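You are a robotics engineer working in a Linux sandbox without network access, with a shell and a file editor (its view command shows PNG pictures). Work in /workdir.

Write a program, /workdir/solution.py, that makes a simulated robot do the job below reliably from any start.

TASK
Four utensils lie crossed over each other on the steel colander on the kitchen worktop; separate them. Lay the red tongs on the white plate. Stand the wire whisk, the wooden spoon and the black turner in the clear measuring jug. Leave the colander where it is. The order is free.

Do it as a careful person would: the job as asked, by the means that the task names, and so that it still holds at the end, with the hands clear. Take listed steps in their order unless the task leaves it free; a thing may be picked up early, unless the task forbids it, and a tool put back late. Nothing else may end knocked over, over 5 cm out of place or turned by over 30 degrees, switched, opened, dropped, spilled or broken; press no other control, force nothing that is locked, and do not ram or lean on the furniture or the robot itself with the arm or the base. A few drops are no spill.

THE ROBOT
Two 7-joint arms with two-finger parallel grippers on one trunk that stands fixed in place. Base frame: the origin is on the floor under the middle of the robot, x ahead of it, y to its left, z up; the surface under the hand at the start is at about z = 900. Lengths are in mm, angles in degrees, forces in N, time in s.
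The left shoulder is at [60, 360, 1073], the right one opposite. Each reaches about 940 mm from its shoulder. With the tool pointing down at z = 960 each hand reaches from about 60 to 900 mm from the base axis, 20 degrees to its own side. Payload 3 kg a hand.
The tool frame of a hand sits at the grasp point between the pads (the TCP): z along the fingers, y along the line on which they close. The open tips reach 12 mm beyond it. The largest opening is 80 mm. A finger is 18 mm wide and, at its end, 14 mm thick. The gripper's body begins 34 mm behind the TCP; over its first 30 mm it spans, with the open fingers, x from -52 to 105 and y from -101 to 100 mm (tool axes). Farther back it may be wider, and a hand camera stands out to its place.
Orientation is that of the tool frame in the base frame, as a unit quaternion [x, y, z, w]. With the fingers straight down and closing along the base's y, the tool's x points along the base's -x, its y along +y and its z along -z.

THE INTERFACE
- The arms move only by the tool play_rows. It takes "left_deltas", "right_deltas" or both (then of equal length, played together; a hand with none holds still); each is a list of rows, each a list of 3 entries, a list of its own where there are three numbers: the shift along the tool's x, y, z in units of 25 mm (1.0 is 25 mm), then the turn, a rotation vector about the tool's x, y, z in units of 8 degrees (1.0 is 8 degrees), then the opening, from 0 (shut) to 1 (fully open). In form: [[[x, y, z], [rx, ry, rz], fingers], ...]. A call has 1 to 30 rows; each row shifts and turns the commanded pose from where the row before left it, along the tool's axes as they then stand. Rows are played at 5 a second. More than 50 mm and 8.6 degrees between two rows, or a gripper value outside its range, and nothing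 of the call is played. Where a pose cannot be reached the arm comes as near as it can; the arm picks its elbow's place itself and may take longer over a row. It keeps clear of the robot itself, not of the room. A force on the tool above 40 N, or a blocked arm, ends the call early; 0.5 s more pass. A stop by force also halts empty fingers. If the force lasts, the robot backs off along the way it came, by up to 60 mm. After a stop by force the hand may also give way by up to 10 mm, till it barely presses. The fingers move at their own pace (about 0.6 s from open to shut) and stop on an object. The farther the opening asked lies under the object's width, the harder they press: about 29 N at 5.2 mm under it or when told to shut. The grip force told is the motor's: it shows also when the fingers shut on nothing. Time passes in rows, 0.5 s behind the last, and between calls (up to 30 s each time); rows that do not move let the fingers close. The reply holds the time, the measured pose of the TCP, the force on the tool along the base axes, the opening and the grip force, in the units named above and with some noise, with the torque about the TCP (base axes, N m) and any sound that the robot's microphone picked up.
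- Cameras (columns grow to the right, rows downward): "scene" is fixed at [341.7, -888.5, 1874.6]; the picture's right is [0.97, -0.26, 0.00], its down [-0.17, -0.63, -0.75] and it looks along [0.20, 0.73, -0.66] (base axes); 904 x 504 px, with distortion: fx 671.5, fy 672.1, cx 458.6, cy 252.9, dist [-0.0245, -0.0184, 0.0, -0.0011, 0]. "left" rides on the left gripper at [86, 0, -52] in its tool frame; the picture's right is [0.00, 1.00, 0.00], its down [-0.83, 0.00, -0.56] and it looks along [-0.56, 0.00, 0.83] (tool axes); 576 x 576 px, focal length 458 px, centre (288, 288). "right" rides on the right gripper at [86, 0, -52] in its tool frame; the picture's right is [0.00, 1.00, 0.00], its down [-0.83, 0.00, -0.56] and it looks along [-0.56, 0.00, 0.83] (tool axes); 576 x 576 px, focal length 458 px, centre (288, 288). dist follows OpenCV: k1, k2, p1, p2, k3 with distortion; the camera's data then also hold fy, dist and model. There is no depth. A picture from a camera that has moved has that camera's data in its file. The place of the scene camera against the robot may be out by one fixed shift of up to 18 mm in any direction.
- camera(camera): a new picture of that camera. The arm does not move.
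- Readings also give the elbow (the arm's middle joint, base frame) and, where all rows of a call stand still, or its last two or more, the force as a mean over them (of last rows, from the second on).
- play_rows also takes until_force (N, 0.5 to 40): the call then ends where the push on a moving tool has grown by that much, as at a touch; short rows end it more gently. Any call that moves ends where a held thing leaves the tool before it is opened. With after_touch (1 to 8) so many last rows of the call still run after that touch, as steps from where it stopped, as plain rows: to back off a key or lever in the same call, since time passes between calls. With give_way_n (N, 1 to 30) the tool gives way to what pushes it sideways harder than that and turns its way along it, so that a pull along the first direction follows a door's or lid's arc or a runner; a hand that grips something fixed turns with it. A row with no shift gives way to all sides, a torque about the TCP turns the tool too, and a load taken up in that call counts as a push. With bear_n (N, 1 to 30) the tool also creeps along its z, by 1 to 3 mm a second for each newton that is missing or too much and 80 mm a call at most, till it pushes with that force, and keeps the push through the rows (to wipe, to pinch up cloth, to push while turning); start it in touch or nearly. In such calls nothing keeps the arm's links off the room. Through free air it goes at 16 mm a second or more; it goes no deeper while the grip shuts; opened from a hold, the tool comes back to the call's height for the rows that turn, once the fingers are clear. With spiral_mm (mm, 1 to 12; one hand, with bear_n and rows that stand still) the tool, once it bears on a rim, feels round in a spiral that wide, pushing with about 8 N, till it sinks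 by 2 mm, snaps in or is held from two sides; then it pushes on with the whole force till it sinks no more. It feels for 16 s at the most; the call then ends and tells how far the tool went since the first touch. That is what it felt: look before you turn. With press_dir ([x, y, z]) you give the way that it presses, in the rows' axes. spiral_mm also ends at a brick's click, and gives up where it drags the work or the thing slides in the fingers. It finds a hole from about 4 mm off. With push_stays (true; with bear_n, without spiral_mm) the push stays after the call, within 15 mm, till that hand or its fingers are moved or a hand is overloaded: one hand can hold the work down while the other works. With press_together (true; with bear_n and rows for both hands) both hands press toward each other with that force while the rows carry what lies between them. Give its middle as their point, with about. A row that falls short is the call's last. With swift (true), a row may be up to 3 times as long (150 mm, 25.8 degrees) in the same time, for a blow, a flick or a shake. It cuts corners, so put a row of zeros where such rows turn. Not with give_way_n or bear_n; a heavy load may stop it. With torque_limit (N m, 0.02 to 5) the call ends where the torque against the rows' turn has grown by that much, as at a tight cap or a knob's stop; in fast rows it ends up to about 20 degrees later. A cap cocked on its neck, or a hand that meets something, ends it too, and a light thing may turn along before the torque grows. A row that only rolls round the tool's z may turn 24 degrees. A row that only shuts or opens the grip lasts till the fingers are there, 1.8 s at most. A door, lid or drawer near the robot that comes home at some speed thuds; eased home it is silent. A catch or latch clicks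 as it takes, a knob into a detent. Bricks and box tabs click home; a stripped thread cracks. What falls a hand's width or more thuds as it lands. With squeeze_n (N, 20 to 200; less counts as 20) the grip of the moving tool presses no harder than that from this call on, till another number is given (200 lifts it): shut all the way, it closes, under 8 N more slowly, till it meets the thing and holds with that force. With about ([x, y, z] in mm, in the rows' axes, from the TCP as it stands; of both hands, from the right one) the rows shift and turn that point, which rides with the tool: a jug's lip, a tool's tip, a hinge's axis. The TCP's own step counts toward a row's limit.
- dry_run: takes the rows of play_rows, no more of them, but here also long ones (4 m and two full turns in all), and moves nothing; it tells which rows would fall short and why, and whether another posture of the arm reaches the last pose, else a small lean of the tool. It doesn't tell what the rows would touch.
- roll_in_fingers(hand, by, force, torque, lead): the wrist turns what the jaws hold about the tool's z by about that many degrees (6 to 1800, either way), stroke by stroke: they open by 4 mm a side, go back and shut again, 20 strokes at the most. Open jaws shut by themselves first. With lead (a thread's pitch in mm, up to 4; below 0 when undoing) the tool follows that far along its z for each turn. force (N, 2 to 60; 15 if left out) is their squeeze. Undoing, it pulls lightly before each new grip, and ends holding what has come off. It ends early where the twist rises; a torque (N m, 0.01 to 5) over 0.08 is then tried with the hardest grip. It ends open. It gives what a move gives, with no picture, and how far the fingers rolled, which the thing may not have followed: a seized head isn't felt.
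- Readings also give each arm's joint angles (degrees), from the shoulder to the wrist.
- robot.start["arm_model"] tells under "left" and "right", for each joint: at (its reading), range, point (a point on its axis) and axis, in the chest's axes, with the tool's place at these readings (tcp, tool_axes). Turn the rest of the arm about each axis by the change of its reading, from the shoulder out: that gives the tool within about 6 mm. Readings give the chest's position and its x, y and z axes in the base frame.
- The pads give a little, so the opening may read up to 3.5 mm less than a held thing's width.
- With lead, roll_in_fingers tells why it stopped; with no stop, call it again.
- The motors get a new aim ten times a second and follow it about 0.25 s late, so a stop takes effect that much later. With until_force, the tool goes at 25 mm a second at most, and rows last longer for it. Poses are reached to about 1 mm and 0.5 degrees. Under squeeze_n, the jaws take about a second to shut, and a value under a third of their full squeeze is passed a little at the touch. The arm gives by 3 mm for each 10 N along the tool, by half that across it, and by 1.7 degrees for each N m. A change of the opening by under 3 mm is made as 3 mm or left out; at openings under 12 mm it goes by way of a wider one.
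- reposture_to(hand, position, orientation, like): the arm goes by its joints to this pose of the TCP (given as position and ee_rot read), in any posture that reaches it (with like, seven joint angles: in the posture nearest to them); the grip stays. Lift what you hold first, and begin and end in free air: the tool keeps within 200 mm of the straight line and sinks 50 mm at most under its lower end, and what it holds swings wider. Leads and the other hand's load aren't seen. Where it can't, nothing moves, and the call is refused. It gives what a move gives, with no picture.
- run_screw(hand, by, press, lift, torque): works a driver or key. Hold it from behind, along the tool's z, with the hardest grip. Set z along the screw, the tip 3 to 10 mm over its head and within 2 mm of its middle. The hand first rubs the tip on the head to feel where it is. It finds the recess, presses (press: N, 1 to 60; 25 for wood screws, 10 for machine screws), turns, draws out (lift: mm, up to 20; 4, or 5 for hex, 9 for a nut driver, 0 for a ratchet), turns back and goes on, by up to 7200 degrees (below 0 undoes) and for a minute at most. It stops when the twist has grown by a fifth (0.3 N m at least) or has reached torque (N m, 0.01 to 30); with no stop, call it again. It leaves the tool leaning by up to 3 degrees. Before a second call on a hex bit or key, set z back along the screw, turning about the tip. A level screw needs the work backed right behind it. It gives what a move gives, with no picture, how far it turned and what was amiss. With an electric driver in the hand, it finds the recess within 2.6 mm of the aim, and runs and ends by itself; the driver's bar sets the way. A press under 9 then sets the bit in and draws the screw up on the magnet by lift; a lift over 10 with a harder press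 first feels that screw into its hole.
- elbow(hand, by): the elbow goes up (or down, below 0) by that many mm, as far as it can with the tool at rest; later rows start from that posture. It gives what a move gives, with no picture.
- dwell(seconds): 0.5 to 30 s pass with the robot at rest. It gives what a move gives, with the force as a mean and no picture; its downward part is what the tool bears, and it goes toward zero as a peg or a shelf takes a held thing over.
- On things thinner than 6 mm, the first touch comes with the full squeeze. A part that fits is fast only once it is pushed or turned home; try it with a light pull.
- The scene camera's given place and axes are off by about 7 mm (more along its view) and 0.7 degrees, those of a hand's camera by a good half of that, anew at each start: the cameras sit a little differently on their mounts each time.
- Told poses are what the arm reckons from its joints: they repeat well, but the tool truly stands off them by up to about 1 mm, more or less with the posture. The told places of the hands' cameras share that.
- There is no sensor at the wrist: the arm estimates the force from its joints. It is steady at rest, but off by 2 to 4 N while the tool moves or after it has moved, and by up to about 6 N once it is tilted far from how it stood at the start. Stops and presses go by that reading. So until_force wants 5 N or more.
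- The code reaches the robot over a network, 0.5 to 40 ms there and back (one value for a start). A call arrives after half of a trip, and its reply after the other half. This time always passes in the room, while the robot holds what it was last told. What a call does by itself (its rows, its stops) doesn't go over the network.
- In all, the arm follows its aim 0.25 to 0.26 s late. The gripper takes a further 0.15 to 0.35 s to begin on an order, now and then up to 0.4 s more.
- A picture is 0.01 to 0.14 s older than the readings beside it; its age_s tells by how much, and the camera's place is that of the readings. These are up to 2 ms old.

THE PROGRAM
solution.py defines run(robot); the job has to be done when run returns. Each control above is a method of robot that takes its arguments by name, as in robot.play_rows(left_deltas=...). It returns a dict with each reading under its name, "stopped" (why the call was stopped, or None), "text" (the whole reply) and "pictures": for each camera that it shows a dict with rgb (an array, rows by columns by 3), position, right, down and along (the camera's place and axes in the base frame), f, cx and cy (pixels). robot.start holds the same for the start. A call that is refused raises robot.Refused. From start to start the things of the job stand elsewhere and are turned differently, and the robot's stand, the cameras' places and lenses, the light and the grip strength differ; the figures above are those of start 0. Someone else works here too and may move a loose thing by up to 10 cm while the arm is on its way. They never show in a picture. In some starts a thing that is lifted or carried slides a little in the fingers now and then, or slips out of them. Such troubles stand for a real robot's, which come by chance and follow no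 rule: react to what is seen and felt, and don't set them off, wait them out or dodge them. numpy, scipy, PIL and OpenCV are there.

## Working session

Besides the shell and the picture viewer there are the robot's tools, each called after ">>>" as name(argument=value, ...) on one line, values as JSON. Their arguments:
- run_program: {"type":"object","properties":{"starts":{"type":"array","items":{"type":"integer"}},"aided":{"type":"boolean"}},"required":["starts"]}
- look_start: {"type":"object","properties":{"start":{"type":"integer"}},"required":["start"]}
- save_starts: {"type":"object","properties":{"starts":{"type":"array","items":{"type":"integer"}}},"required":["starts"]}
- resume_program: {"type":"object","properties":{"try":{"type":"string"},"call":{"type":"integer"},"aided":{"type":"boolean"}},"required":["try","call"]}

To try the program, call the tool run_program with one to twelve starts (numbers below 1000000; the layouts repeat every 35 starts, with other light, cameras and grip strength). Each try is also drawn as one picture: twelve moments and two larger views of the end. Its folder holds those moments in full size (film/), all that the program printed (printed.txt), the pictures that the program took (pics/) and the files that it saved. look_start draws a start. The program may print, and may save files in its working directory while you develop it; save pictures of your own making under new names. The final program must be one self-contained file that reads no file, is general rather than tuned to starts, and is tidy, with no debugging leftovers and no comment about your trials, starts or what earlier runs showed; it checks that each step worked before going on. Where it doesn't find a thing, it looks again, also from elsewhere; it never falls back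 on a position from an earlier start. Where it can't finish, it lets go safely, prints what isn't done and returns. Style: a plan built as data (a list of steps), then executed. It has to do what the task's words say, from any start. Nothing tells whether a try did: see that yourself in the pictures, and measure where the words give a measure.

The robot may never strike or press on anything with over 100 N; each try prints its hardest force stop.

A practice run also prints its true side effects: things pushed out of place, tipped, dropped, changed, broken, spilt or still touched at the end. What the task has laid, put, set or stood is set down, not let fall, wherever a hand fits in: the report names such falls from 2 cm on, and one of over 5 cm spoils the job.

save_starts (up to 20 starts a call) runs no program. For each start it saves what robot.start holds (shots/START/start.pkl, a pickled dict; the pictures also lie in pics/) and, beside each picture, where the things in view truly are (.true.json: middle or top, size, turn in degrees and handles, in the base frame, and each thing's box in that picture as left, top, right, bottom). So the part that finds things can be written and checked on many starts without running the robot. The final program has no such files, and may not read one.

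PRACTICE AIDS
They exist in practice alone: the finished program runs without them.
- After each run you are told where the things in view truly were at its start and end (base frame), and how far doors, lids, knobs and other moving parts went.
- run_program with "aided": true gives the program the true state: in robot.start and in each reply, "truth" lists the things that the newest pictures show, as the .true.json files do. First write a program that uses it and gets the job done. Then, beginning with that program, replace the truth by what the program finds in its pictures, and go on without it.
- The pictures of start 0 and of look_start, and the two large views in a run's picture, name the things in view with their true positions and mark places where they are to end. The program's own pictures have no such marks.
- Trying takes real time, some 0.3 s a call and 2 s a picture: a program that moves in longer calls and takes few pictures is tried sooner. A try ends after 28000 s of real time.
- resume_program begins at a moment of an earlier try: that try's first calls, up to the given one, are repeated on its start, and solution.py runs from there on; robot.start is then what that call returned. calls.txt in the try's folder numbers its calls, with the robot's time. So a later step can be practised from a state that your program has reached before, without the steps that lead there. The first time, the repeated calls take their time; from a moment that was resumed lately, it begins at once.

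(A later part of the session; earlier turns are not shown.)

```bash
cd /workdir && cat src/p4_plan.py
```

```text
# ---------------------------------------------------------------------------------- choosing grasps and places

APPROACH = 50.0             # straight run of the hand along its fingers, to and from a utensil
FINGER_PLAY = 24.0          # how much wider than the utensil the fingers open
LINK_MARGIN = 4.0
STANDING_GRIP = 185.0       # held at least this far from its handle's end, a utensil reaches the jug's floor
REGRASP_COST = 5.0
DOWNWARD = np.diag([-1.0, 1.0, -1.0])


@dataclass
class Grasp:
    in_hand: np.ndarray     # the utensil's pose in the tool frame
    width: float
    cost: float = 0.0
    kind: tuple = ()        # grasps of one kind allow much the same places

    @property
    def opening(self):
        return min(4 * np.ceil((self.width + FINGER_PLAY) / 4), 80.0)

    @property
    def along(self):
        return inverse(self.in_hand)[0, 3]


@dataclass
class Visit:
    """A straight way in, a grasp or release at tool, and a straight way out."""
    hand: str
    grasp: Grasp
    entry: np.ndarray       # joints at which the way in begins
    tool: np.ndarray
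    leave: np.ndarray       # tool pose at which the way out ends
    exit: np.ndarray        # joints there
    cost: float


@dataclass
class Places:
    """Poses at which a utensil may be let go, with their costs; it is lowered onto them by rise."""
    where: str
    centre: np.ndarray      # where that vessel stood when they were chosen
    poses: np.ndarray
    cost: np.ndarray
    rise: float


@dataclass
class Route:
    pick: Visit
    place: Visit
    places: Places
    cost: float


def held_balls(name, grasp):
    return placed(tongs_balls(8) if name == "tongs" else UTENSILS[name].balls, grasp.in_hand)


def backed(tools, distance):
    return shifted(tools, -distance * tools[..., :3, 2])


def shortfall(gap, enough):
    """0 for a gap that is enough, rising to 1 for none."""
    return np.clip(1 - gap / enough, 0, None) ** 2


def cheapest(group, cost):
    """The index of the cheapest entry in each group."""
    order = np.lexsort((cost, group))
    return order[np.unique(group[order], return_index=True)[1]]


@cache
def grasps_of(name):
    """Every way to close the fingers across the utensil without the hand's body meeting it."""
    utensil, found = UTENSILS[name], []
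    for x, z, width in utensil.grips:
        flat = not utensil.is_round or (name == "spoon" and width > 20)
        rolls = np.arange(-50, 51, 10) if flat else np.arange(-80, 81, 10)
        face, pitch, roll, flip, shallow = grid(utensil.faces, np.arange(-60, 61, 10), rolls, (0, 180),
                                                (0, 3, 5, 6.5) if width < 35 else (0, 2.5))
        rotation = turn("XY", face + roll, pitch) @ DOWNWARD @ turn("z", flip)
        in_hand = inverse(pose([x, 0, z] - shallow[:, None] * rotation[:, :, 2], rotation))
        body = (ball_gap(apply(in_hand, utensil.balls[:, :3]), HAND_BALLS) - utensil.balls[:, 3]).min(1)
        cost = (((x - utensil.balance) / 100) ** 2 + (pitch / 65) ** 2 + (shallow / 5) ** 2
                + (roll / (25 if flat else 60)) ** 2 + shortfall(body, 10) + 2 * (flat and utensil.is_round))
        found += [Grasp(in_hand[i], width, cost[i], (x // 25, face[i], pitch[i], flip[i], roll[i] // 20 * flat))
                  for i in np.flatnonzero(body > 1)]
    return found


def work_postures(arm, tools, entries, leaves, obstacles, carried):
    """Postures in which the arm can run entry - tool - leave: (index, entry joints, exit joints, cost)."""
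    index, joints = arm.postures(tools, step=4.0, slack=6.0)
    gap = link_gap(arm, joints, obstacles, carried)
    slack, ends = arm.slack(joints), np.stack([joints, joints])
    for side, targets in enumerate((entries, leaves)):
        for share in (0.5, 1.0):
            good = gap > LINK_MARGIN
            index, joints, gap, slack, ends = index[good], joints[good], gap[good], slack[good], ends[:, good]
            target = shifted(tools[index], share * (targets[index, :3, 3] - tools[index, :3, 3]))
            q, there = arm.follow(ends[side], target)
            smooth = there & (np.abs(q - ends[side]).max(1) < 25) & (q[:, 3] > 32) & (arm.slack(q) > 4)
            gap = np.where(smooth, np.minimum(gap, link_gap(arm, q, obstacles, carried)), 0)
            slack, ends[side] = np.minimum(slack, arm.slack(q)), q
    cost = 2 * shortfall(gap, 36) + 1.5 * shortfall(slack, 30) + 1.5 * shortfall(joints[:, 3] - 27, 30)
    cost += 0.7 * shortfall(np.abs(joints[:, 5]), 20) + shortfall(100 - np.abs(joints[:, 0]), 40)
    good = gap > LINK_MARGIN
    return index[good], ends[0, good], ends[1, good], cost[good]


def grasping_gap(tools, grasps, squeezes, obstacles):
    """The hand's least gap as it comes in and shuts.  The fingertips may all but touch the worktop."""
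    obstacles = replace(obstacles, kitchen=shifted(obstacles.kitchen, -5 * UP))
    gap = np.where(apply(tools, finger_balls(40)[:, :3])[..., 2].min(1) < TOP + 3, 0.0, FAR)
    sizes = np.array([(grasp.opening, 10 if squeezes else grasp.width - 4) for grasp in grasps]).reshape(-1, 2)
    for opening, shut in np.unique(sizes, axis=0):
        fingers = np.concatenate([finger_balls(width) for width in np.arange(shut, opening, 16)])
        stages = [(hand_balls(opening), distance) for distance in (0, 12, 25, APPROACH)] + [(fingers, 0)]
        for balls, distance in stages:
            some = np.flatnonzero((sizes == (opening, shut)).all(1) & (gap > 0))
            gap[some] = np.minimum(gap[some], obstacles.gap_at(backed(tools[some], distance), balls) - distance / 10)
    return gap


def pick_options(arm, name, at, obstacles, enough=40, least=0.0):
    """Visits that take the utensil, at least so far from its end; the best of each kind, cheapest first."""
    grasps = [g for g in grasps_of(name) if g.kind[0] * 25 + 25 > least and g.along >= least - 6]
    tools = at @ inverse(np.array([g.in_hand for g in grasps]))
    wrist = backed(tools, TOOL_LENGTH)[:, :3, 3]
    chosen = np.flatnonzero((tools[:, 2, 2] < -0.1) & (np.linalg.norm(wrist - arm.shoulder, axis=1) < 810)
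                            & (obstacles.gap(backed(tools, TOOL_LENGTH + 38)[:, None, :3, 3], 52) > LINK_MARGIN))
    gap = grasping_gap(tools[chosen], [grasps[i] for i in chosen], name == "tongs", obstacles)
    chosen, gap = chosen[gap > 2], gap[gap > 2]
    cost = np.array([grasps[i].cost for i in chosen]) + 5 * shortfall(gap, 10)
    inward = unit((arm.shoulder - at[:3, 3]) * [1, 1, 0])
    best, waiting = {}, list(np.argsort(cost))
    while waiting and len(best) < enough:
        batch, waiting = np.array(waiting[:120]), waiting[120:]
        some = tools[chosen[batch]]
        leaves = shifted(some, 42 * UP + 10 * inward)
        index, entry, out, strain = work_postures(arm, some, backed(some, APPROACH), leaves, obstacles, HAND_BALLS)
        for i in cheapest(index, strain):
            grasp, total = grasps[chosen[batch[index[i]]]], cost[batch[index[i]]] + strain[i]
            if grasp.kind not in best or total < best[grasp.kind].cost:
                best[grasp.kind] = Visit(arm.hand, grasp, entry[i], some[index[i]], leaves[index[i]], out[i], total)
        waiting = [i for i in waiting if grasps[chosen[i]].kind not in best or cost[i] + 0.3 < best[grasps[chosen[i]].kind].cost]
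    return sorted(best.values(), key=lambda v: v.cost)


def headroom(arm, joints, obstacles, carried):
    """The tool pose to which the hand can rise in a straight line, drawing in toward the shoulder if it must."""
    tool = arm.tool(joints)
    inward = unit((arm.shoulder - tool[:3, 3]) * [1, 1, 0])
    ways, joints = UP + np.outer((0, 0.3, 0.6, 1.0), inward), np.tile(joints, (4, 1))
    going = np.ones(4, bool)
    least = min(full_gap(arm, joints[:1], obstacles, carried)[0] - 2, 12)
    best = tool
    for height in range(10, 81, 10):
        targets = shifted(np.tile(tool, (4, 1, 1)), height * ways)
        joints, there = arm.follow(joints, targets)
        going &= there & (joints[:, 3] > 32) & (arm.slack(joints) > 4) & (full_gap(arm, joints, obstacles, carried) > least)
        if going.any():
            best = targets[going.argmax()]
    return best


def resting(name, poses, height):
    """The poses, raised or lowered till the utensil's lowest point is at that height."""
    balls = UTENSILS[name].balls
    lowest = (apply(poses, balls[:, :3])[..., 2] - balls[:, 3]).min(-1)
    return shifted(poses, (height - lowest)[..., None] * UP)


@cache
def leaning_poses(name):
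    """Poses in a jug at the origin: the handle's end on the floor, the shaft just short of the rim."""
    balls = UTENSILS[name].balls
    spin, lane, lean, foot = grid(np.arange(0, 360, 30), np.arange(-33, 34, 11), np.arange(12, 37), np.arange(-42, 13, 2))
    keep = (np.hypot(foot + np.tan(np.radians(lean)) * (JUG_RIM - JUG_FLOOR), lane) - JUG_MOUTH + 18) ** 2 < 18 ** 2
    spin, lane, lean, foot = (a[keep & (np.hypot(foot, lane) < JUG_FOOT - 5)] for a in (spin, lane, lean, foot))
    poses = resting(name, pose(np.stack([foot, lane, 0 * foot], -1), turn("YX", lean - 90, spin)), JUG_FLOOR + 2)
    gaps = vessel_gap(apply(poses, balls[:, :3]), (0, 0), JUG_WALL[1:]) - balls[:, 3]
    good = np.flatnonzero(gaps.min(1) > 2.5)
    rim_gap = gaps[:, balls[:, 0] > 100].min(1)
    cost = ((35 - lean) / 14) ** 2 + (rim_gap / 12) ** 2 + 0.5 * shortfall(gaps.min(1), 7)
    best = good[cheapest((spin * 1000 + lane * 10 + (foot > -15))[good], cost[good])]
    return poses[best], cost[best]


def settled(name, jug, ways):
    """How a utensil comes to rest in the jug when it leans these ways."""
    return resting(name, pose(jug[:3, 3] - 40 * heading(ways), turn("ZY", ways, 34 - 90)), JUG_FLOOR)


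def lean_way(jug, poses):
    """The bearing at which leaning utensils cross the jug's rim."""
    at_rim = poses[..., :3, 3] + poses[..., :3, 0] * ((JUG_RIM - poses[..., 2, 3]) / poses[..., 2, 0])[..., None]
    return np.degrees(np.arctan2(at_rim[..., 1] - jug[1, 3], at_rim[..., 0] - jug[0, 3]))


def clear_places(where, name, poses, cost, rise, layout, room):
    """Keep the places onto which the utensil can be lowered without meeting other things."""
    obstacles, gap = surroundings(layout, (name, where)), np.full(len(poses), FAR)
    for height in np.linspace(0, rise, 9):
        some = gap > room / 16
        gap[some] = np.minimum(gap[some], obstacles.gap_at(shifted(poses[some], height * UP), UTENSILS[name].balls))
    good = gap > room / 16
    return Places(where, layout.things[where][:3, 3], poses[good], (cost + 3 * shortfall(gap, room))[good], rise)


def jug_places(name, layout, hindrance):
    """hindrance(ways): what leaning those ways costs the work still to come."""
    poses, cost = leaning_poses(name)
    ways = pose(layout.things["jug"][:3, 3], turn("z", np.arange(0, 360, 15)))
    poses, cost = (ways[:, None] @ poses).reshape(-1, 4, 4), np.tile(cost, len(ways))
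    cost = cost + hindrance(lean_way(layout.things["jug"], poses))
    return clear_places("jug", name, poses, cost, JUG_RIM - JUG_FLOOR + 20, layout, 14)


def plate_places(layout):
    """The tongs lying across the plate, their middle over its middle."""
    way, along, across, roll = grid(np.arange(0, 360, 10), (-18, 0, 18), (-18, 0, 18), (-30, -15, 0, 15, 30))
    poses = (pose(layout.things["plate"][:3, 3] + (PLATE_RIM + 16) * UP, turn("z", way))
             @ pose(np.stack([along - UTENSILS["tongs"].length / 2, across, 0 * way], -1), turn("x", roll)))
    cost = (along ** 2 + across ** 2) / 600 + (roll / 20) ** 2
    return clear_places("plate", "tongs", poses, cost, 70, layout, 20)


def spare_places(name, layout, arms):
    """Free spots to lay a utensil down for a new grasp, best with its head toward a shoulder at a handy distance."""
    utensil = UTENSILS[name]
    spins = np.arange(-90, 91, 30) if name == "whisk" else np.arange(-40, 41, 20)
    x, y, way, face, spin, drop = grid(np.arange(-500, -99, 50), np.arange(-1000, -99, 50), np.arange(0, 360, 20),
                                       utensil.faces, spins, (4, 11))
    local = pose(np.stack([x, y, 0 * x], -1), turn("ZYX", way, -utensil.slope, face + spin)) @ pose((-utensil.length / 2, 0, 0))
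    ends = apply(local, np.array([(0, 0, 0), (utensil.length, 0, 0)]))
    on_hob = (ends[..., 1] < WORKTOP[1] - 30).all(1) & (ends[..., 1] > -1070).all(1)
    good = (ends[..., 0] > WORKTOP[0] + 50).all(1) & (on_hob | (ends[..., 1] > WORKTOP[1] + 30).all(1))
    poses = resting(name, layout.kitchen @ local[good], TOP + drop[good])
    neck = apply(poses, np.array([(200.0, 0, 0)]))[:, 0]
    reach = [(neck - arm.shoulder) * [1, 1, 0] for arm in arms]
    cost = np.min([((np.linalg.norm(r, axis=1) - 620) / 130) ** 2 + (angle_between(-r, poses[:, :3, 0]) / 50) ** 2
                   for r in reach], 0) + (0.5 * on_hob + (spin / 35) ** 2 * (name != "whisk") + drop / 20)[good]
    obstacles = surroundings(layout, (name,))
    for height in (110, 240):       # room for the hand and the wrist that will take it again
        cost += 6 * shortfall(obstacles.gap((neck + height * (UP + poses[:, :3, 0] / 2))[:, None], 45), 60)
    lifted = shifted(poses, 45 * UP)
    good = (obstacles.gap_at(lifted, utensil.balls) > 30) & (cost < 8)
    good &= np.linalg.norm((apply(poses, utensil.balls[:, :3]) - layout.things["plate"][:3, 3])[..., :2], axis=-1).min(1) > PLATE_RADIUS + 25
    return Places("spare spot", None, poses[good], cost[good], 70)


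def place_options(arm, name, grasp, places, obstacles, start, most=40):
    """Visits that set the held utensil down, cheapest first, counting the way from the joints start."""
    tools = places.poses @ inverse(grasp.in_hand)
    outward = unit((tools[:, :3, 3] - arm.shoulder) * [1, 1, 0])
    wrist = backed(tools, TOOL_LENGTH)[:, :3, 3]
    swing = np.arccos(np.clip(((arm.tool(start)[:3, :3] * tools[:, :3, :3]).sum((1, 2)) - 1) / 2, -1, 1))
    chosen = np.flatnonzero((tools[:, 2, 2] < 0.2) & (dot(tools[:, :3, 2], outward) > -0.6)
                            & (np.linalg.norm(wrist - arm.shoulder, axis=1) < 810))
    chosen = chosen[obstacles.gap(wrist[chosen, None], 55) > LINK_MARGIN]
    chosen = chosen[np.argsort((places.cost + 0.4 * swing)[chosen])[:900]]
    balls, gap = hand_balls(grasp.opening), np.full(len(chosen), FAR)
    spare = 0 if places.where == "spare spot" else 3
    for back, up in ((0, 0), (0.5, 0), (1, 0), (0, 0.2), (0, 0.4), (0, 0.7), (0, 1)):
        moved = shifted(backed(tools[chosen], back * APPROACH), up * places.rise * UP)
        gap = np.minimum(gap, obstacles.gap_at(moved, balls) - 4 * (back + up > 0))
        chosen, gap = chosen[gap > spare], gap[gap > spare]
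    cost = places.cost[chosen] + (2.5 * shortfall(gap, 22) if spare else shortfall(gap, 6))
    order = np.argsort(cost + 0.4 * swing[chosen])
    load, visits = np.concatenate([HAND_BALLS, held_balls(name, grasp)]), []
    for first in range(0, len(order), most):
        batch = order[first:first + most]
        if visits and cost[batch].min() + 1.5 > min(v.cost for v in visits):
            break
        some = tools[chosen[batch]]
        leaves = backed(some, APPROACH)
        index, entry, out, strain = work_postures(arm, some, shifted(some, places.rise * UP), leaves, obstacles, load)
        total = cost[batch][index] + strain + joint_distance(entry, start) / 80
        visits += [Visit(arm.hand, grasp, entry[i], some[index[i]], leaves[index[i]], out[i], total[i])
                   for i in cheapest(index, total)]
    return sorted(visits, key=lambda v: v.cost)


def hindrance_for(name, layout, arms, later):
    """The cost of standing this utensil a given way, for taking the later ones afterwards."""
    ways = np.arange(0, 360, 15.0)
    standing = apply(settled(name, layout.things["jug"], ways), UTENSILS[name].balls[:, :3])
    radii = UTENSILS[name].balls[:, 3]
    cost = np.zeros(len(ways))
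    for other in later:
        obstacles, options = surroundings(layout, (name, other)), []
        for arm in arms.values():
            for least, extra in ((STANDING_GRIP, 0), (0, REGRASP_COST / 2)):
                for visit in pick_options(arm, other, layout.things[other], obstacles, 15, least):
                    links, tools = arm.balls(np.array([visit.entry, visit.exit]))
                    body = [np.column_stack([part, LINK_RADII + LINK_SPARE]) for part in links]
                    body += [placed(hand_balls(50), tool) for tool in (*tools, visit.tool)]
                    gap = (ball_gap(standing, np.concatenate(body)) - radii).min(1)
                    options.append(visit.cost + extra + 8 * shortfall(np.maximum(gap, -10), 45))
        if options:
            best = np.min(options, 0)
            cost += best - best.min()
    outward = layout.things["jug"][:3, 3] * [1, 1, 0] - (arms["left"].shoulder + arms["right"].shoulder) * [0.5, 0.5, 0]
    toward_robot = np.maximum(angle_between(heading(ways), outward) - 60, 0)
    cost += any(other != "tongs" for other in later) * (toward_robot / 60) ** 2
    return lambda way: np.interp(way, ways, cost, period=360)


def pairings(arms, name, picks, places, obstacles, budget=14):
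    """Routes from the most promising picks to the places, cheapest first."""
    found = []
    for count, pick in enumerate(sorted(picks, key=lambda v: v.cost)):
        if count >= (budget if found else 4 * budget) or (found and pick.cost + 1 > min(r.cost for r in found)):
            break
        found += [Route(pick, place, places, pick.cost + place.cost)
                  for place in place_options(arms[pick.hand], name, pick.grasp, places, obstacles, pick.exit)[:2]]
    return sorted(found, key=lambda route: route.cost)


def goal_places(name, layout, arms, later):
    if name == "tongs":
        return plate_places(layout)
    return jug_places(name, layout, hindrance_for(name, layout, arms, later))


def transfers(arms, name, layout, goal, may_regrasp):
    """Routes that take the utensil to its goal, or else to a spare spot, cheapest first."""
    obstacles, at = surroundings(layout, (name,)), layout.things[name]
    least = STANDING_GRIP if goal.where == "jug" else 0.0
    picks = [v for arm in arms.values() for v in pick_options(arm, name, at, obstacles, least=least)]
    found = pairings(arms, name, picks, goal, obstacles)
    if not found or (may_regrasp and found[0].cost > goal.cost.min() + REGRASP_COST + 2):
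        spots = spare_places(name, layout, arms.values())
        picks = [v for arm in arms.values() for v in pick_options(arm, name, at, obstacles, 15)]
        found += [replace(route, cost=route.cost + REGRASP_COST + goal.cost.min(initial=0))
                  for route in pairings(arms, name, picks, spots, obstacles, 6)]
    return sorted(found, key=lambda route: route.cost)



# ---------------------------------------------------------------------------------- choosing where to look from

def hidden(eyes, points, balls):
    """Which points (n, 3) the balls hide from each eye (m, 3): (m, n)."""
    sight = points - eyes[:, None]
    to_ball = balls[:, :3] - eyes[:, None]
    length = np.linalg.norm(sight, axis=-1)[..., None]
    along = sight @ np.swapaxes(to_ball, 1, 2) / length
    return ((dot(to_ball, to_ball)[:, None] - along ** 2 < balls[:, 3] ** 2) & (along > 0) & (along < length - 8)).any(-1)


def look_postures(arm, mount, points, blockers, liking, obstacles, start):
    """Postures in which the hand's camera shows the points, best first.  liking(sights) is the cost of a direction."""
    middle = (points.min(0) + points.max(0)) / 2
    way, height, distance = grid(np.arange(0, 360, 15), np.arange(20, 81, 12), np.arange(280, 701, 60))
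    facing = turn("ZY", way, 90 + height)
    eyes = middle - distance[:, None] * facing[:, :, 2]
    cost = distance / 130 + liking(facing[:, :, 2]) + 10 * hidden(eyes, points, blockers).mean(1)
    near = (np.linalg.norm(eyes - arm.shoulder, axis=1) < 850) & (obstacles.gap(eyes[:, None], 25) > 40)
    index, roll = grid(np.flatnonzero(near), np.arange(0, 360, 20))
    cameras = pose(eyes[index], facing[index] @ turn("z", roll) @ turn("x", -4))
    seen = apply(inverse(cameras), points)
    right, down = np.abs(seen[..., 0] / seen[..., 2]), seen[..., 1] / seen[..., 2]
    cut_off = (np.maximum(right, np.abs(down)) > 0.58) | ((right > 0.35) & (down > 0.27))      # or behind a finger
    cost, tools = cost[index] + 14 * cut_off.mean(1), cameras @ inverse(mount)
    order, found = np.argsort(cost), []
    for first in range(0, len(order), 300):
        batch = order[first:first + 300]
        if found and cost[batch[0]] + 0.6 > min(found)[0]:
            break
        batch = batch[obstacles.gap_at(tools[batch], HAND_BALLS) > 35]
        index, joints = arm.postures(tools[batch], step=15.0, slack=10.0)
        gap = full_gap(arm, joints, obstacles, hand_balls(80))
        total = cost[batch][index] + joint_distance(joints, start) / 90 + 4 * shortfall(gap, FAR) + 99 * (gap < 25)
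        found += [(total[i], tuple(joints[i])) for i in cheapest(index, total) if gap[i] >= 25]
    return [np.array(joints) for _, joints in sorted(found)]
```

```bash
cd /workdir && cat src/p5_rig.py src/p6_views.py
```

```text
# ---------------------------------------------------------------------------------- driving the robot

class Rig:
    """The robot: its latest readings, and moves that report what went wrong."""

    def __init__(self, robot):
        self.robot, self.now = robot, robot.start
        self.arms = {hand: Arm(hand, robot.start) for hand in HANDS}
        self.asked = {hand: 80.0 for hand in HANDS}         # the opening that each hand is told to keep
        self.mounts = {}                                    # the pose of each camera on what carries it
        for name in CAMERAS:
            picture = robot.start["pictures"][name]
            axes = np.column_stack([picture["right"], picture["down"], picture["along"]])
            self.mounts[name] = inverse(self.carrier(name)) @ pose(picture["position"], axes)

    def joints(self, hand):
        return np.array(self.now[hand + "_joint angles"], float)

    def tool(self, hand):
        return pose(self.now[hand + "_position"], Rotation.from_quat(self.now[hand + "_ee_rot"]).as_matrix())

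    def carrier(self, camera):
        return self.tool(camera) if camera in HANDS else pose()

    def camera(self, name):
        return self.carrier(name) @ self.mounts[name]

    def width(self, hand):
        return self.now[hand + "_grip_width"]

    def body(self, hand, joints=None, opening=80.0, spare=25.0):
        """Balls round a whole arm, with some room to spare."""
        links, tool = self.arms[hand].balls(self.joints(hand) if joints is None else joints)
        return np.concatenate([np.column_stack([links, LINK_RADII]), placed(hand_balls(opening), tool)]) + [0, 0, 0, spare]

    def play(self, hand, rows, **options):
        for first in range(0, len(rows), 30):
            self.now = self.robot.play_rows(**{hand + "_deltas": rows[first:first + 30]}, **options)
            if self.now["stopped"]:
                break
        return self.now["stopped"]

    def glide(self, hand, target, speed=70.0, **options):
        """Move the tool in a straight line; gives the reason if it was stopped on the way."""
        start = self.tool(hand)
        shift = target[:3, 3] - start[:3, 3]
        twist = Rotation.from_matrix(start[:3, :3].T @ target[:3, :3]).as_rotvec()
        count = int(max(np.linalg.norm(shift) * 5 / speed, np.degrees(np.linalg.norm(twist)) / 5)) + 1
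        rows = [[(Rotation.from_rotvec(-twist * i / count).apply(shift @ start[:3, :3]) / count / 25).tolist(),
                 (np.degrees(twist) / count / 8).tolist(), self.asked[hand] / 80] for i in range(count)]
        return self.play(hand, rows, **options)

    def fingers(self, hand, *openings):
        self.asked[hand] = openings[-1]
        self.play(hand, [[[0, 0, 0], [0, 0, 0], w / 80] for w in (*openings, openings[-1])])

    def swing(self, hand, corners, stride):
        """Follow a joint path; gives the reason if it was stopped on the way."""
        for a, b in zip(corners, corners[1:]):
            for joints in np.linspace(a, b, int(joint_distance(a, b) / stride) + 2)[1:]:
                tool = self.arms[hand].tool(joints)
                self.now = self.robot.reposture_to(
                    hand=hand, position=tool[:3, 3].tolist(), like=joints.tolist(),
                    orientation=Rotation.from_matrix(tool[:3, :3]).as_quat().tolist())
                if self.now["stopped"]:
                    return self.now["stopped"]
        return None

# ---------------------------------------------------------------------------------- outlines

def trace(corners, reach=0.0, weight=1.0, step=14.0):
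    """A line through corners (x, y, z, three half axes, angle), cut into short pieces.

    A corner is that point of its ellipsoid which, to the eye, stands out farthest at that angle from the shape's axis.
    Colours are compared reach mm to either side of the line.  The thing lies on the line's right.
    """
    corners = np.array([(*corner, 0, 0, 0, 0)[:7] for corner in corners], float)
    change = np.diff(corners, axis=0)
    counts = np.maximum(np.linalg.norm(change[:, :3], axis=1) / step, np.abs(change[:, 6]) / 24)
    rows = np.concatenate([np.linspace(a, b, max(round(count), 1), endpoint=False)
                           for a, b, count in zip(corners, corners[1:], counts)] + [corners[-1:]])
    return np.column_stack([rows, np.full(len(rows), reach), weight * (np.arange(len(rows)) < len(rows) - 1)])


def both_sides(corners, *options, **more):
    """A line, and its mirror image about the shape's axis."""
    line = trace(corners, *options, **more)
    back = line[::-1] * [1, -1, 1, 1, 1, 1, -1, 1, 1]
    back[:, 8] = line[:, 8]
    return np.concatenate([line, back])


def arc(radius, height, count, *options, start=180, end=0):
    return both_sides(radius * heading(np.linspace(start, end, count + 1)) + height * UP, *options, step=np.inf)


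@dataclass
class Tint:
    """A colour in hues, how much it varies, and how small a step toward it counts in full."""
    colour: tuple
    spread: tuple
    step: float = 1.0
    strict: float = 0.5     # what it costs if the thing is not of this colour


class Shape:
    """How a thing looks.  freedom: the shifts and turns, in its own frame, that move its outline by about 1 mm."""

    def __init__(self, tint, freedom, *lines, axis=(1, 0, 0)):
        rows = np.concatenate(lines).astype(np.float32)
        self.tint, self.freedom, self.axis = tint, np.array(freedom, float), np.array(axis, np.float32)
        self.centres, self.radii, self.angles = rows[:, :3], rows[:, 3:6], np.radians(rows[:, 6:7])
        self.reach, self.weights = rows[:-1, 7], rows[:-1, 8] / rows[:, 8].sum()
        side = np.where(self.radii.any(1), rows[:, 6], rows[:, 1] - rows[:, 1].mean())
        self.sides = np.column_stack([side[:-1] + side[1:] > 0, side[:-1] + side[1:] <= 0]).astype(np.float32)
        self.middle = (self.centres.min(0) + self.centres.max(0)) / 2

    def seen_from(self, eyes):
        """The corners as each eye sees them, and how squarely it does."""
        sight = unit(self.centres - eyes[:, None])
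        lengthwise = sight @ self.axis
        way = (np.cos(self.angles) * (self.axis - lengthwise[..., None] * sight)
               + np.sin(self.angles) * (sight @ np.cross(self.axis, np.eye(3, dtype=np.float32))))
        square = np.where(self.radii.any(1), np.minimum(4 * (1 - lengthwise ** 2), 1), 1)
        return self.centres + self.radii * unit(self.radii * way), square


def tongs_shape(spread):
    def arm(x, side, *rest):
        return (x, side * (4.0 + spread * (x - 18) / 255), 0, *rest)

    lines = [both_sides([(13, 0, 0, 8, 8, 3, 180), (13, 0, 0, 8, 8, 3, 120)], 1.5)]
    for s in (-1, 1):
        for sense in (1, -1):
            lines += [trace([arm(x, s, *radii, sense * angle) for x, *radii, angle in corners][::sense], reach, step=21)
                      for reach, corners in (
                          (2, [(44, 0, 2.5, 9.5, 90), (190, 0, 2, 9.5, 90)]), (0, [(191, 0, 1.5, 7, 90), (232, 0, 1.5, 6, 90)]),
                          (2.5, [(259, 28, 4, 15, angle) for angle in (130, 105, 90, 75, 50, 0)]))]
    return Shape(Tint((-1.35, 1.2, 0.72), (0.6, 0.3, 0.35)), (1.4, 1, 1, 1.5, 0.5, 0.5), *lines)


def balloon(share, weight):
    return both_sides([(x, 0, 0, long * share ** 0.3, share * r, share * r, angle) for x, long, r, angle in (
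        (130, 0, 5.5, 90), (152, 0, 10, 90), (180, 0, 18, 90), (204, 0, 24, 90), (230, 53, 27, 93), (230, 53, 27, 78),
        (230, 53, 27, 60), (230, 53, 27, 36))], 0, weight)


BLACK = Tint((-1.7, 0.08, 0.1), (0.5, 0.22, 0.25))
PAD_LINES = ([(2.5, 40, 12.3), (6, 40, 12.2), (8.5, 49.5, 10.5), (8.5, 49.6, -4.8)], [(8.5, 49.6, -4.8), (8.5, 40.2, -4.8)],
             [(-7.9, 40, 5.9), (-7.7, 40, 9.1), (-5.6, 40, 11.6), (-1.6, 40, 12.2)],
             [(8.5, 48.3, -5), (-8.4, 48.2, -5), (-8.4, 40.1, -4.8), (-8.1, 40, 1.5)])
PADS = Shape(BLACK, (1, 1, 1, 0, 0, 0), *[both_sides(line, reach, step=2.2) for line, reach in zip(PAD_LINES, (0.8, 0, 0.8, 0.8))])
SHUT_TONGS = tongs_shape(1)
SHAPES = {
    "kitchen": Shape(Tint((-0.65, 0.21, 0.6), (0.7, 0.25, 0.25)), (1, 1, 0, 0, 0, 0.2), trace(
        [(9, 3, TOP), (9, WORKTOP[1], TOP), (*WORKTOP, TOP), (WORKTOP[0], 3, TOP), (9, 3, TOP)], 14, step=35)),
    "plate": Shape(Tint((-0.3, 0.03, 0.06), (0.5, 0.25, 0.22)), (1, 1, 0, 0, 0, 0), arc(114, PLATE_RIM - 3, 24, 9)),
    "colander": Shape(
        Tint((-0.9, 0.08, 0.12), (1.2, 0.25, 0.25), strict=0.2), (1, 1, 0, 0, 0, 0.7),
        arc(119.5, 1024, 24, 5), arc(113, 1024, 20, 0, 0.7),
        *[both_sides([(s * x, y, 1022) for x, y in ((120, 30), (136, 29), (144, 24), (146, 14), (146, 0))], step=8)
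          for s in (-1, 1)], axis=UP),
    "jug": Shape(
        Tint((-0.4, 0.0, 0.0), (2.0, 0.3, 0.3), step=0.3, strict=0), (1, 1, 0, 0, 0, 1.2),
        arc(59, JUG_RIM, 15, 4, start=140), both_sides([(-72, 0, 1044), (-69, 8, 1044), (-46, 37, 1045)], 4, step=10),
        arc(48, TOP + 3, 12, 4), both_sides([(0, 0, 908, 50, 50, 0, 90), (0, 0, 1030, 58, 58, 0, 90)], 4),
        both_sides([(62, 10, 1039), (82, 10, 1037), (94, 10, 1022), (96, 9, 930)], 0, 0.7), axis=UP),
    "tongs": tongs_shape(27),
    "whisk": Shape(
        Tint((-0.35, 0.04, 0.06), (0.9, 0.25, 0.22), strict=0.3), (1.4, 1, 1, 0, 0.5, 0.5),
        both_sides([(11, 0, 0, 1, 10, 10, 180), (11, 0, 0, 1, 10, 10, 90), (117, 0, 0, 0, 10, 10, 90)], 3, step=10),
        both_sides([(117, 0, 0, 5, 10, 10, 90), (117, 0, 0, 5, 10, 10, 45)], 2), balloon(1, 1), balloon(0.55, 0.4)),
    "spoon": Shape(
        Tint((-0.8, 0.42, 0.6), (0.7, 0.2, 0.3), step=0.5), (1.4, 1, 1, 3, 0.5, 0.5),
        both_sides([(5, 0, 0, 5, 6.3, 6.3, 180), (5, 0, 0, 5, 6.3, 6.3, 90), (214, 0, 0, 0, 6.3, 6.3, 90)], 3),
        both_sides([(258, 0, 1.5, 41, 24, 5, angle) for angle in (145, 125, 110, 97, 84, 70, 52, 28, 0)], 3)),
    "turner": Shape(
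        BLACK, (1.4, 1, 1, 2, 0.5, 0.5),
        both_sides([(10, 0, 0, 12, 12, 6, 180), (10, 0, 0, 12, 12, 6, 90), (55, 0, 1, 0, 11.5, 7, 90), (119, 0, 2, 0, 9, 6, 90)], 3),
        both_sides([(123, 0, 3.5, 0, 4.7, 2.5, 90), (160, 0, 5, 0, 4.7, 2.5, 90), (192, 0, 3, 0, 4.7, 2.5, 90),
                    (220, 0, -3, 0, 4.7, 2.5, 90)], 2),
        both_sides([(224, 7, -7), (228, 20, -7), (248, 32, -6), (270, 36, -5), (316, 37, -2), (325, 28, -2), (325, 0, -2)], 3)),
}


# ---------------------------------------------------------------------------------- pictures

def blurred(image, sigma):
    return cv2.GaussianBlur(image, (0, 0), sigma)


def sample(image, spots):
    """The image's values at spots (n, m), given as column + 1j * row; 0 outside."""
    spots = np.ascontiguousarray(spots, np.complex64)
    return cv2.remap(image, spots.view(np.float32).reshape(*spots.shape, 2), None, cv2.INTER_LINEAR)


def hues(rgb):
    """Lightness, redness and yellowness, on scales that a camera's gains only shift."""
    mix = np.array([(0.3, 0.45, 0.25), (1, -1, 0), (0.5, 0.5, -1)], np.float32)
    return np.log((rgb.astype(np.float32) + 20) / 275) @ mix.T


def thin_edges(colours):
    """Edges one pixel wide, as vectors: their strength, up to 1, at twice their angle."""
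    smooth = blurred(colours, 0.8)
    run = cv2.Sobel(smooth, -1, 0, 1, scale=1 / 8) - 1j * cv2.Sobel(smooth, -1, 1, 0, scale=1 / 8)
    double = (run * run).sum(-1)
    power = np.abs(double) + 1e-9
    rows, columns = np.indices(power.shape)
    across = 1j * np.sqrt(double / power)
    crest = np.all([power >= sample(power, columns + 1j * rows + side * across) for side in (-1, 1)], 0)
    edges = 1.4 * crest * double / (power + blurred(power, 3) + 0.008 ** 2 + 6 * np.median(power))
    return np.dstack([edges.real, edges.imag]).astype(np.float32)


class View:
    """A picture without its distortion, the pose of the camera that took it, and balls round the robot as it then stood."""

    def __init__(self, name, picture, camera, robot=np.zeros((0, 4))):
        self.name, self.camera, self.robot, self.focal = name, camera, robot, picture["f"]
        self.centre = complex(picture["cx"] - 0.5, picture["cy"] - 0.5)
        rgb = np.asarray(picture["rgb"])
        if picture.get("dist") is not None:
            lens, plain = (np.array([(self.focal, 0, self.centre.real), (0, fy, self.centre.imag), (0, 0, 1)])
                           for fy in (picture.get("fy", self.focal), self.focal))
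            source = cv2.initUndistortRectifyMap(lens, np.array(picture["dist"]), None, plain, rgb.shape[1::-1], cv2.CV_32FC1)
            rgb = cv2.remap(rgb, *source, cv2.INTER_CUBIC, borderMode=cv2.BORDER_REPLICATE)
        self.rgb, self.colours = rgb, hues(rgb)
        self.glare = cv2.erode((rgb.min(-1) > 248).astype(np.uint8), np.ones((9, 9), np.uint8)) > 0
        self.edges = thin_edges(self.colours)
        self.maps = {}

    def edge_map(self, sigma):
        if sigma not in self.maps:
            wide = blurred(self.edges, sigma) * np.float32(sigma * 2.5)
            size = np.linalg.norm(wide, axis=-1, keepdims=True) + 1e-6
            self.maps[sigma] = wide * np.tanh(size) / size
        return self.maps[sigma]

    def tint_map(self, tint, sigma):
        """How far each pixel is from the tint."""
        if (tint.colour, sigma) not in self.maps:
            off = (blurred(self.colours, 0.7) - np.float32(tint.colour)) / np.float32(tint.spread)
            self.maps[tint.colour, sigma] = blurred(np.minimum(np.sqrt(dot(off, off)), 4), sigma / 2)
        return self.maps[tint.colour, sigma]

    def project(self, seen):
        """The spots and depths of points given in the camera's frame."""
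        depth = np.maximum(seen[..., 2], 1)
        return self.centre + (seen[..., 0] + 1j * seen[..., 1]) * (self.focal / depth), depth

    def cover(self, balls):
        """For each pixel, the depth at which the robot and these balls begin to hide things."""
        balls = np.concatenate([self.robot, balls])
        spots, depths = self.project(apply(inverse(self.camera), balls[:, :3]))
        image = np.full(self.rgb.shape[:2], 9999, np.float32)
        for i in np.argsort(-depths):
            if depths[i] > balls[i, 3] and abs(spots[i]) < 9999:
                cv2.circle(image, (round(spots[i].real), round(spots[i].imag)), round(self.focal * balls[i, 3] / depths[i]),
                           float(depths[i]), -1)
        image[self.glare] = 0
        return image

    def pieces(self, shape, poses):
        """The pieces of the shape's outline at each pose: their spots, directions, depths and weights."""
        local = (inverse(self.camera) @ poses).astype(np.float32)
        corners, square = shape.seen_from(-(local[:, None, :3, 3] @ local[:, :3, :3])[:, 0])
        spots, depth = self.project(corners @ np.swapaxes(local[:, :3, :3], 1, 2) + local[:, None, :3, 3])
        run = np.diff(spots, axis=1)
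        return spots[:, :-1] + run / 2, run / (np.abs(run) + 1e-6), depth[:, 1:], square[:, 1:] * shape.weights

    def evidence(self, shape, poses, tolerance, cover):
        """For each pose and each side of the outline: how well the picture bears it out, and how much of it it shows.

        Both come to 1 at most for the two sides together; what is far away counts less.
        """
        spots, run, depth, weight = self.pieces(shape, poses)
        weight *= ((sample(cover, spots) > depth) & (depth > 40)) * np.minimum(500 / depth, 1)
        sigma = 1.7 * 2 ** (min(round(np.log2(1 + (tolerance * self.focal / np.median(depth[::7]) / 1.7) ** 2)), 6) / 2)
        edge, double = sample(self.edge_map(sigma), spots), run * run
        edge = edge[..., 0] * double.real + edge[..., 1] * double.imag
        inward = 1j * run * np.maximum(shape.reach * self.focal / depth, np.float32(0.7 * sigma))
        inside, outside = (sample(self.tint_map(shape.tint, sigma), spots + side * inward) for side in (1, -1))
        colour = np.tanh((outside - inside) / shape.tint.step) / 2 - shape.tint.strict * np.clip(inside - 1.3, 0, 1)
        return np.array([weight * np.where(shape.reach > 0, edge / 2 + colour, edge), weight]) @ shape.sides


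def nudges(steps, pivot=np.zeros(3)):
    """Poses from steps (..., 6): a shift, and a rotation vector in degrees about the pivot."""
    rotation = Rotation.from_rotvec(steps[..., 3:].reshape(-1, 3), degrees=True).as_matrix().reshape(*steps.shape[:-1], 3, 3)
    return pose(steps[..., :3] + pivot - rotation @ pivot, rotation)


def climb(rate, spread, rng, rounds=12, count=150):
    """The step for which rate(steps) is highest, sought by drawing steps ever closer round the best."""
    middle, scatter = np.zeros(len(spread)), np.diag(spread)
    for _ in range(rounds):
        steps = middle + rng.normal(size=(count, len(scatter))) @ scatter
        best = steps[np.argsort(-rate(steps))[:count // 7]]
        middle, scatter = best.mean(0), (best - middle) / len(best) ** 0.5
    return middle
```

```bash
cd /workdir && cat src/p7_eyes.py
```

```text
def no_bias(_):
    return 0.0


class Match:
    """Fits a shape to several views at once.  bias(poses) adds what is known beforehand to their evidence."""

    def __init__(self, shape, views, blockers, rng):
        self.shape, self.rng = shape, rng
        self.views = [(view, view.cover(blockers)) for view in views]

    def evidence(self, poses, tolerance):
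        """The evidence of all views for each pose."""
        batches = np.array_split(poses, len(poses) // 1000 + 1)
        return sum(np.concatenate([view.evidence(self.shape, batch, tolerance, cover)[0] for batch in batches]).sum(1)
                   for view, cover in self.views)

    def around(self, at, size, count):
        """Poses scattered round at."""
        steps = self.rng.normal(size=at.shape[:-2] + (count, 6)) * self.shape.freedom * size
        steps[..., 0, :] = 0
        return at[..., None, :, :] @ nudges(steps, self.shape.middle)

    def search(self, poses, tolerance, keep, bias=no_bias):
        """Let the best of the poses improve step by step, ever fewer of them, till one is left."""
        poses, finest = poses[np.argsort(-self.evidence(poses, tolerance))[:keep]], tolerance / 4
        while len(poses) > 1:
            tried = self.around(poses, tolerance / 2, int(np.clip(2400 / len(poses), 16, 60)))
            flat = tried.reshape(-1, 4, 4)
            scores = (self.evidence(flat, tolerance) + bias(flat)).reshape(len(poses), -1)
            best = np.argsort(-scores.max(1))[:int(0.55 * len(poses))]
            poses, tolerance = tried[best, scores.argmax(1)[best]], max(0.8 * tolerance, finest)
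        return self.polish(poses[0], tolerance, bias)

    def polish(self, at, tolerance, bias):
        """The best pose close to at, turned any way round the shape's axis."""
        def rate(poses):
            return self.evidence(poses, tolerance) + bias(poses)

        if self.shape.freedom[3:] @ self.shape.axis:
            spun = at @ nudges(np.outer(np.arange(0, 360, 4), np.append([0, 0, 0], self.shape.axis)))
            at = spun[rate(spun).argmax()]
        for tolerance in (tolerance, 0.4 * tolerance):
            step = climb(lambda steps: rate(at @ nudges(steps, self.shape.middle)), self.shape.freedom * tolerance, self.rng)
            at = at @ nudges(step, self.shape.middle)
        return at

    def finding(self, at, bias=no_bias):
        score, shown = sum(view.evidence(self.shape, at[None], 1.0, cover)[:, 0] for view, cover in self.views)
        overall = score.sum() / (shown.sum() + 0.1)
        return Finding(at, score.sum() + np.sum(bias(at[None])), shown.sum(), ((score + 0.1 * overall) / (shown + 0.1)).min())

    def find(self, poses, tolerance, keep, bias=no_bias):
        return self.finding(self.search(poses, tolerance, keep, bias), bias)


@dataclass
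class Finding:
    at: np.ndarray
    score: float            # evidence and bias, to compare findings by
    shown: float            # how much of the outline the views show: 1 for all of it in one near view
    quality: float          # evidence for what is shown, on the outline's weaker side

    @property
    def certainty(self):
        return min(self.quality, self.score / (self.shown + 0.5))


# ---------------------------------------------------------------------------------- where things may be

def nearness(old, stations, weight):
    """A bias for poses whose stations (distance along the axis, leeway) stay where they were."""
    points, leeway = np.outer([s[0] for s in stations], [1, 0, 0]), np.array([s[1] for s in stations])

    def bias(poses):
        square = ((apply(poses, points) - apply(old, points)) ** 2).sum(-1)
        spin = 1 - poses[:, :3, 1] @ old[:3, 1]
        return -weight * ((square / (square + leeway ** 2)).sum(-1) + np.minimum(8 * spin, 0.5))
    return bias


def support(name, obstacles):
    """A bias for poses in which both halves of the utensil rest on something."""
    balls = UTENSILS[name].balls
    halves = balls[balls[:, 0] < UTENSILS[name].balance], balls[balls[:, 0] >= UTENSILS[name].balance]

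    def bias(poses):
        gaps = np.array([obstacles.gap_at(poses, half) for half in halves])
        weight = apply(inverse(obstacles.kitchen) @ poses, np.array([(UTENSILS[name].balance, 0, 0)]))[:, 0]
        on_brink = (weight[:, 0] < WORKTOP[0] + 18) & (weight[:, 2] < TOP + 30)
        return -0.1 * (gaps ** 2 / (gaps ** 2 + 3.0 ** 2)).sum(0) - on_brink
    return bias


def spots_on_top(kitchen, count, rng):
    return apply(kitchen, rng.uniform((WORKTOP[0] + 25, -1100, 0), (-30, -30, 0), (count, 3)))


def spots_round(centre, radius, count, rng):
    return centre + radius * np.sqrt(rng.random((count, 1))) * heading(rng.uniform(0, 360, count))


def lying(name, middles, rng):
    """Poses of a utensil that lies about level, its middle at these points."""
    count, utensil = len(middles), UTENSILS[name]
    spin = rng.normal(0, 6, count) + 180 * (name == "turner") * (rng.random(count) < 0.2)
    rotation = turn("ZYX", rng.uniform(0, 360, count), rng.normal(-utensil.slope, 1.5, count), spin)
    return pose(middles, rotation) @ pose((-utensil.length / 2, 0, 0))


def leaning(name, centre, wall, reach, count, rng):
    """Poses of a utensil that leans on a vessel's rim, one end resting within reach of its centre."""
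    foot = spots_round(centre, reach, count, rng)
    foot[:, 2] = np.interp(np.hypot(*(foot - centre).T[:2]), *wall.T, right=TOP) + 7
    axis = unit(centre + (wall[-1, 0] - 5) * heading(rng.uniform(0, 360, count)) + (wall[-1, 1] + 6) * UP - foot)
    head_down = rng.random((count, 1)) < 0.35
    foot, axis = foot + head_down * UTENSILS[name].length * axis, np.where(head_down, -axis, axis)
    return pose(foot, turn("ZYX", np.degrees(np.arctan2(axis[:, 1], axis[:, 0])), -np.degrees(np.arcsin(axis[:, 2])),
                           rng.uniform(0, 360, count)))


def guesses(name, layout, rng):
    """Groups of poses that a thing may have, the likeliest group first."""
    if name in VESSELS:
        yield pose(spots_on_top(layout.kitchen, 30000, rng), turn("z", rng.uniform(0, 360, 30000)))
        return
    centres = {vessel: layout.things[vessel][:3, 3] for vessel in VESSELS if vessel in layout.things}
    if "colander" in centres:
        yield lying(name, spots_round(centres["colander"], 135, 40000, rng) + rng.uniform(1029, 1053, (40000, 1)) * UP, rng)
    if "jug" in centres:
        yield leaning(name, centres["jug"], JUG_WALL, JUG_FOOT - 6, 15000, rng)
    if "plate" in centres:
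        yield np.concatenate([lying(name, spots_round(centres["plate"], 110, 20000, rng) + (PLATE_RIM + 10) * UP, rng),
                              leaning(name, centres["plate"], PLATE_WALL, 300, 15000, rng)])
    yield lying(name, spots_on_top(layout.kitchen, 120000, rng) + (TOP + 8 + 2.5 * UTENSILS[name].slope) * UP, rng)
    if "colander" in centres:
        yield np.concatenate([leaning(name, centres["colander"], COLANDER_WALL, reach, 40000, rng) for reach in (110, 340)])


def displaced(name, at, count, rng):
    """Poses of a thing that has been pushed a little way."""
    middle = apply(at, SHAPES[name].middle[None])[0] * [1, 1, 0]
    return pose(spots_round(middle, 115, count, rng), turn("z", rng.normal(0, 20, count))) @ shifted(at, -middle)


def upright(name, at):
    """The same pose with z as far up as the utensil's symmetry allows."""
    if name == "whisk":
        return at @ pose(rotation=turn("x", np.degrees(np.arctan2(-at[2, 1], at[2, 2]))))
    return at @ pose(rotation=turn("x", 180)) if name in ("tongs", "spoon") and at[2, 2] < 0 else at


# ---------------------------------------------------------------------------------- the eyes

LOOKING_ORDER = ("colander", "plate", "jug", "spoon", "turner", "tongs", "whisk")     # what bears others comes first
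GOOD_QUALITY = {"kitchen": 0.3, "colander": 0.15, "plate": 0.35, "jug": 0.16,
                "spoon": 0.16, "turner": 0.13, "tongs": 0.16, "whisk": 0.26}
COLANDER_SHELL = np.array([(*r * heading(way)[:2], z, 13) for r, z in ((60, 925), (80, 945), (93, 968), (101, 990), (104, 1010))
                           for way in np.arange(0.0, 360, 11)])


class Eyes:
    """Keeps the layout up to date with what the cameras show."""

    def __init__(self, rig, layout):
        self.rig, self.layout = rig, layout
        self.rng = np.random.default_rng(0)
        self.views = []
        self.seen = set()           # the things that the latest views bear out
        for hand in HANDS:
            self.calibrate(hand, View(hand, rig.robot.start["pictures"][hand], rig.camera(hand)))

    def calibrate(self, hand, view):
        """Find where a hand's camera really sits from how it shows the open fingers."""
        match = Match(PADS, [view], np.zeros((0, 4)), self.rng)
        pads = match.find(match.around(self.rig.tool(hand), 6, 20000), 0.8, 60)
        if pads.quality > 0.3:
            self.rig.mounts[hand] = inverse(pads.at) @ view.camera

    def add_views(self, cameras=CAMERAS):
        robot = np.concatenate([self.rig.body(hand, opening=self.rig.width(hand), spare=0) for hand in HANDS])
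        self.views += [View(name, self.rig.robot.camera(camera=name)["pictures"][name], self.rig.camera(name), robot)
                       for name in cameras]

    def renew_views(self):
        self.views = []
        self.add_views()

    def match(self, name, views=None, shape=None):
        """A match for the thing that takes no account of what other things hide."""
        blockers = [np.zeros((0, 4))]
        for other, at in self.layout.things.items():
            if other != name and other in UTENSILS:
                blockers.append(placed(UTENSILS[other].balls[UTENSILS[other].balls[:, 3] < 15], at))
            elif other != name and other == "colander":
                blockers.append(placed(COLANDER_SHELL, at))
        return Match(shape or SHAPES[name], views or self.views, np.concatenate(blockers), self.rng)

    def bias(self, name):
        if name not in UTENSILS:
            return no_bias
        return support(name, surroundings(self.layout, LOOKING_ORDER[LOOKING_ORDER.index(name):]))

    def find_kitchen(self):
        """Find the worktop before the robot, and with it how the scene camera really stands; gives whether it did."""
        count, near_views = 60000, [view for view in self.views if view.name in HANDS]
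        stands = pose(self.rng.uniform((-1450, -900, 0), (-750, 300, 0), (count, 3)), turn("z", self.rng.uniform(-70, 70, count)))
        found = self.match("kitchen", near_views).find(inverse(stands), 14, 200)
        if found.quality > GOOD_QUALITY["kitchen"] / 2:
            self.layout.kitchen = found.at
            for tolerance in (16, 8, 4):
                self.align("scene", tolerance)
        return self.layout.kitchen is not None

    def align(self, camera, tolerance):
        """Correct a camera's mount till its views show the known things where they are."""
        views = [view for view in self.views if view.name == camera]
        known = [(self.match(name, [view]), view.camera, at)
                 for name, at in {"kitchen": self.layout.kitchen, **self.layout.things}.items() for view in views]
        if camera in HANDS:
            fixed, spread = PADS.middle, np.array([0, 0, 0, 0.1, 0.1, 0.1])
        else:
            fixed, spread = apply(self.layout.kitchen, SHAPES["kitchen"].middle[None])[0], np.array([1, 1, 1.5, 0.06, 0.06, 0.06])
        pivot = apply(inverse(self.rig.mounts[camera]), fixed[None])[0]

        def rate(steps):
            back = inverse(nudges(steps * spread * tolerance, pivot))
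            return (sum(match.evidence(eye @ back @ inverse(eye) @ at, tolerance) for match, eye, at in known)
                    - 0.005 * dot(steps, steps))

        change = nudges(climb(rate, np.ones(6), self.rng, 8, 100) * spread * tolerance, pivot)
        self.rig.mounts[camera] = self.rig.mounts[camera] @ change
        for view in views:
            view.camera = view.camera @ change

    def adjust(self):
        """Make cameras and things agree, by turns."""
        for tolerance in (5, 3.5, 2.5, 2):
            for camera in CAMERAS:
                self.align(camera, tolerance)
            self.layout.kitchen = self.match("kitchen").polish(self.layout.kitchen, tolerance, no_bias)
            for name, at in self.layout.things.items():
                self.layout.things[name] = upright(name, self.match(name).polish(at, tolerance, self.bias(name)))

    def update(self, names=LOOKING_ORDER, thorough=False):
        """Bring the layout up to date with the views.  If thorough, things that show only faintly are sought anew."""
        self.seen.clear()
        for name in sorted(names, key=LOOKING_ORDER.index):
            found = self.follow(name) if name in self.layout.things else None
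            if name not in self.layout.things or (thorough and found.certainty < 1.3 * GOOD_QUALITY[name]):
                self.seek(name, found)

    def follow(self, name):
        """Find a thing about where it was; forget it if it is plainly gone."""
        old, good = self.layout.things[name], GOOD_QUALITY[name]
        match, bias = self.match(name), self.bias(name)
        stay = nearness(old, [(0, 5), (UTENSILS[name].length if name in UTENSILS else 0, 5)], 0.04)
        found = near = match.find(match.around(old, 4, 600), 4, 8, lambda poses: stay(poses) + bias(poses))
        if near.quality < 1.6 * good and near.shown > 0.15:
            wide = match.find(np.concatenate([displaced(name, old, 6000, self.rng), match.around(old, 25, 6000)]), 7, 60, bias)
            if wide.certainty > good and wide.score > near.score + 0.15 * abs(near.score) + 0.4 * good:
                found = wide
        if found.quality > 0.7 * good:
            self.seen.add(name)
            before, after = match.evidence(np.array([old, found.at]), 4)
            if found.shown > 0.7 or before < 0.5 * after:
                self.layout.things[name] = upright(name, found.at)
        elif found.quality < good / 2 and found.shown > 0.6:
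            del self.layout.things[name]
        return found

    def seek(self, name, best):
        """Find a thing wherever it may be, if it shows better there than in the best finding so far."""
        match, bias, good = self.match(name), self.bias(name), GOOD_QUALITY[name]
        for group in guesses(name, self.layout, self.rng):
            best = max(filter(None, (best, match.find(group, 8, 200, bias))), key=lambda found: found.score)
            if best.certainty > 1.3 * good:
                break
        if name in UTENSILS:
            end_for_end = best.at @ pose((UTENSILS[name].length, 0, 0), turn("z", 180))
            best = max(best, match.find(match.around(end_for_end, 10, 2000), 6, 30, bias), key=lambda found: found.score)
        if best.certainty > good:
            self.layout.things[name] = upright(name, best.at)
            self.seen.add(name)

    def look(self, held=None):
        self.renew_views()
        self.update([name for name in LOOKING_ORDER if name != held])

    def find_in_hand(self, hand, name, in_hand):
        """The pose of a held utensil in the tool frame, or None if the views do not show it there."""
        match, tool = self.match(name, shape=SHUT_TONGS if name == "tongs" else None), self.rig.tool(hand)
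        stay = nearness(tool @ in_hand, [(inverse(in_hand)[0, 3], 4), (0, 15), (UTENSILS[name].length, 15)], 0.04)
        steps = self.rng.normal(size=(8000, 6)) * (12, 1, 6, 4, 20, 4) * self.rng.random((8000, 1)) ** 0.5
        found = match.find(tool @ nudges(steps) @ in_hand, 5, 100, stay)
        return inverse(tool) @ found.at if found.quality > 0.5 * GOOD_QUALITY[name] else None
```

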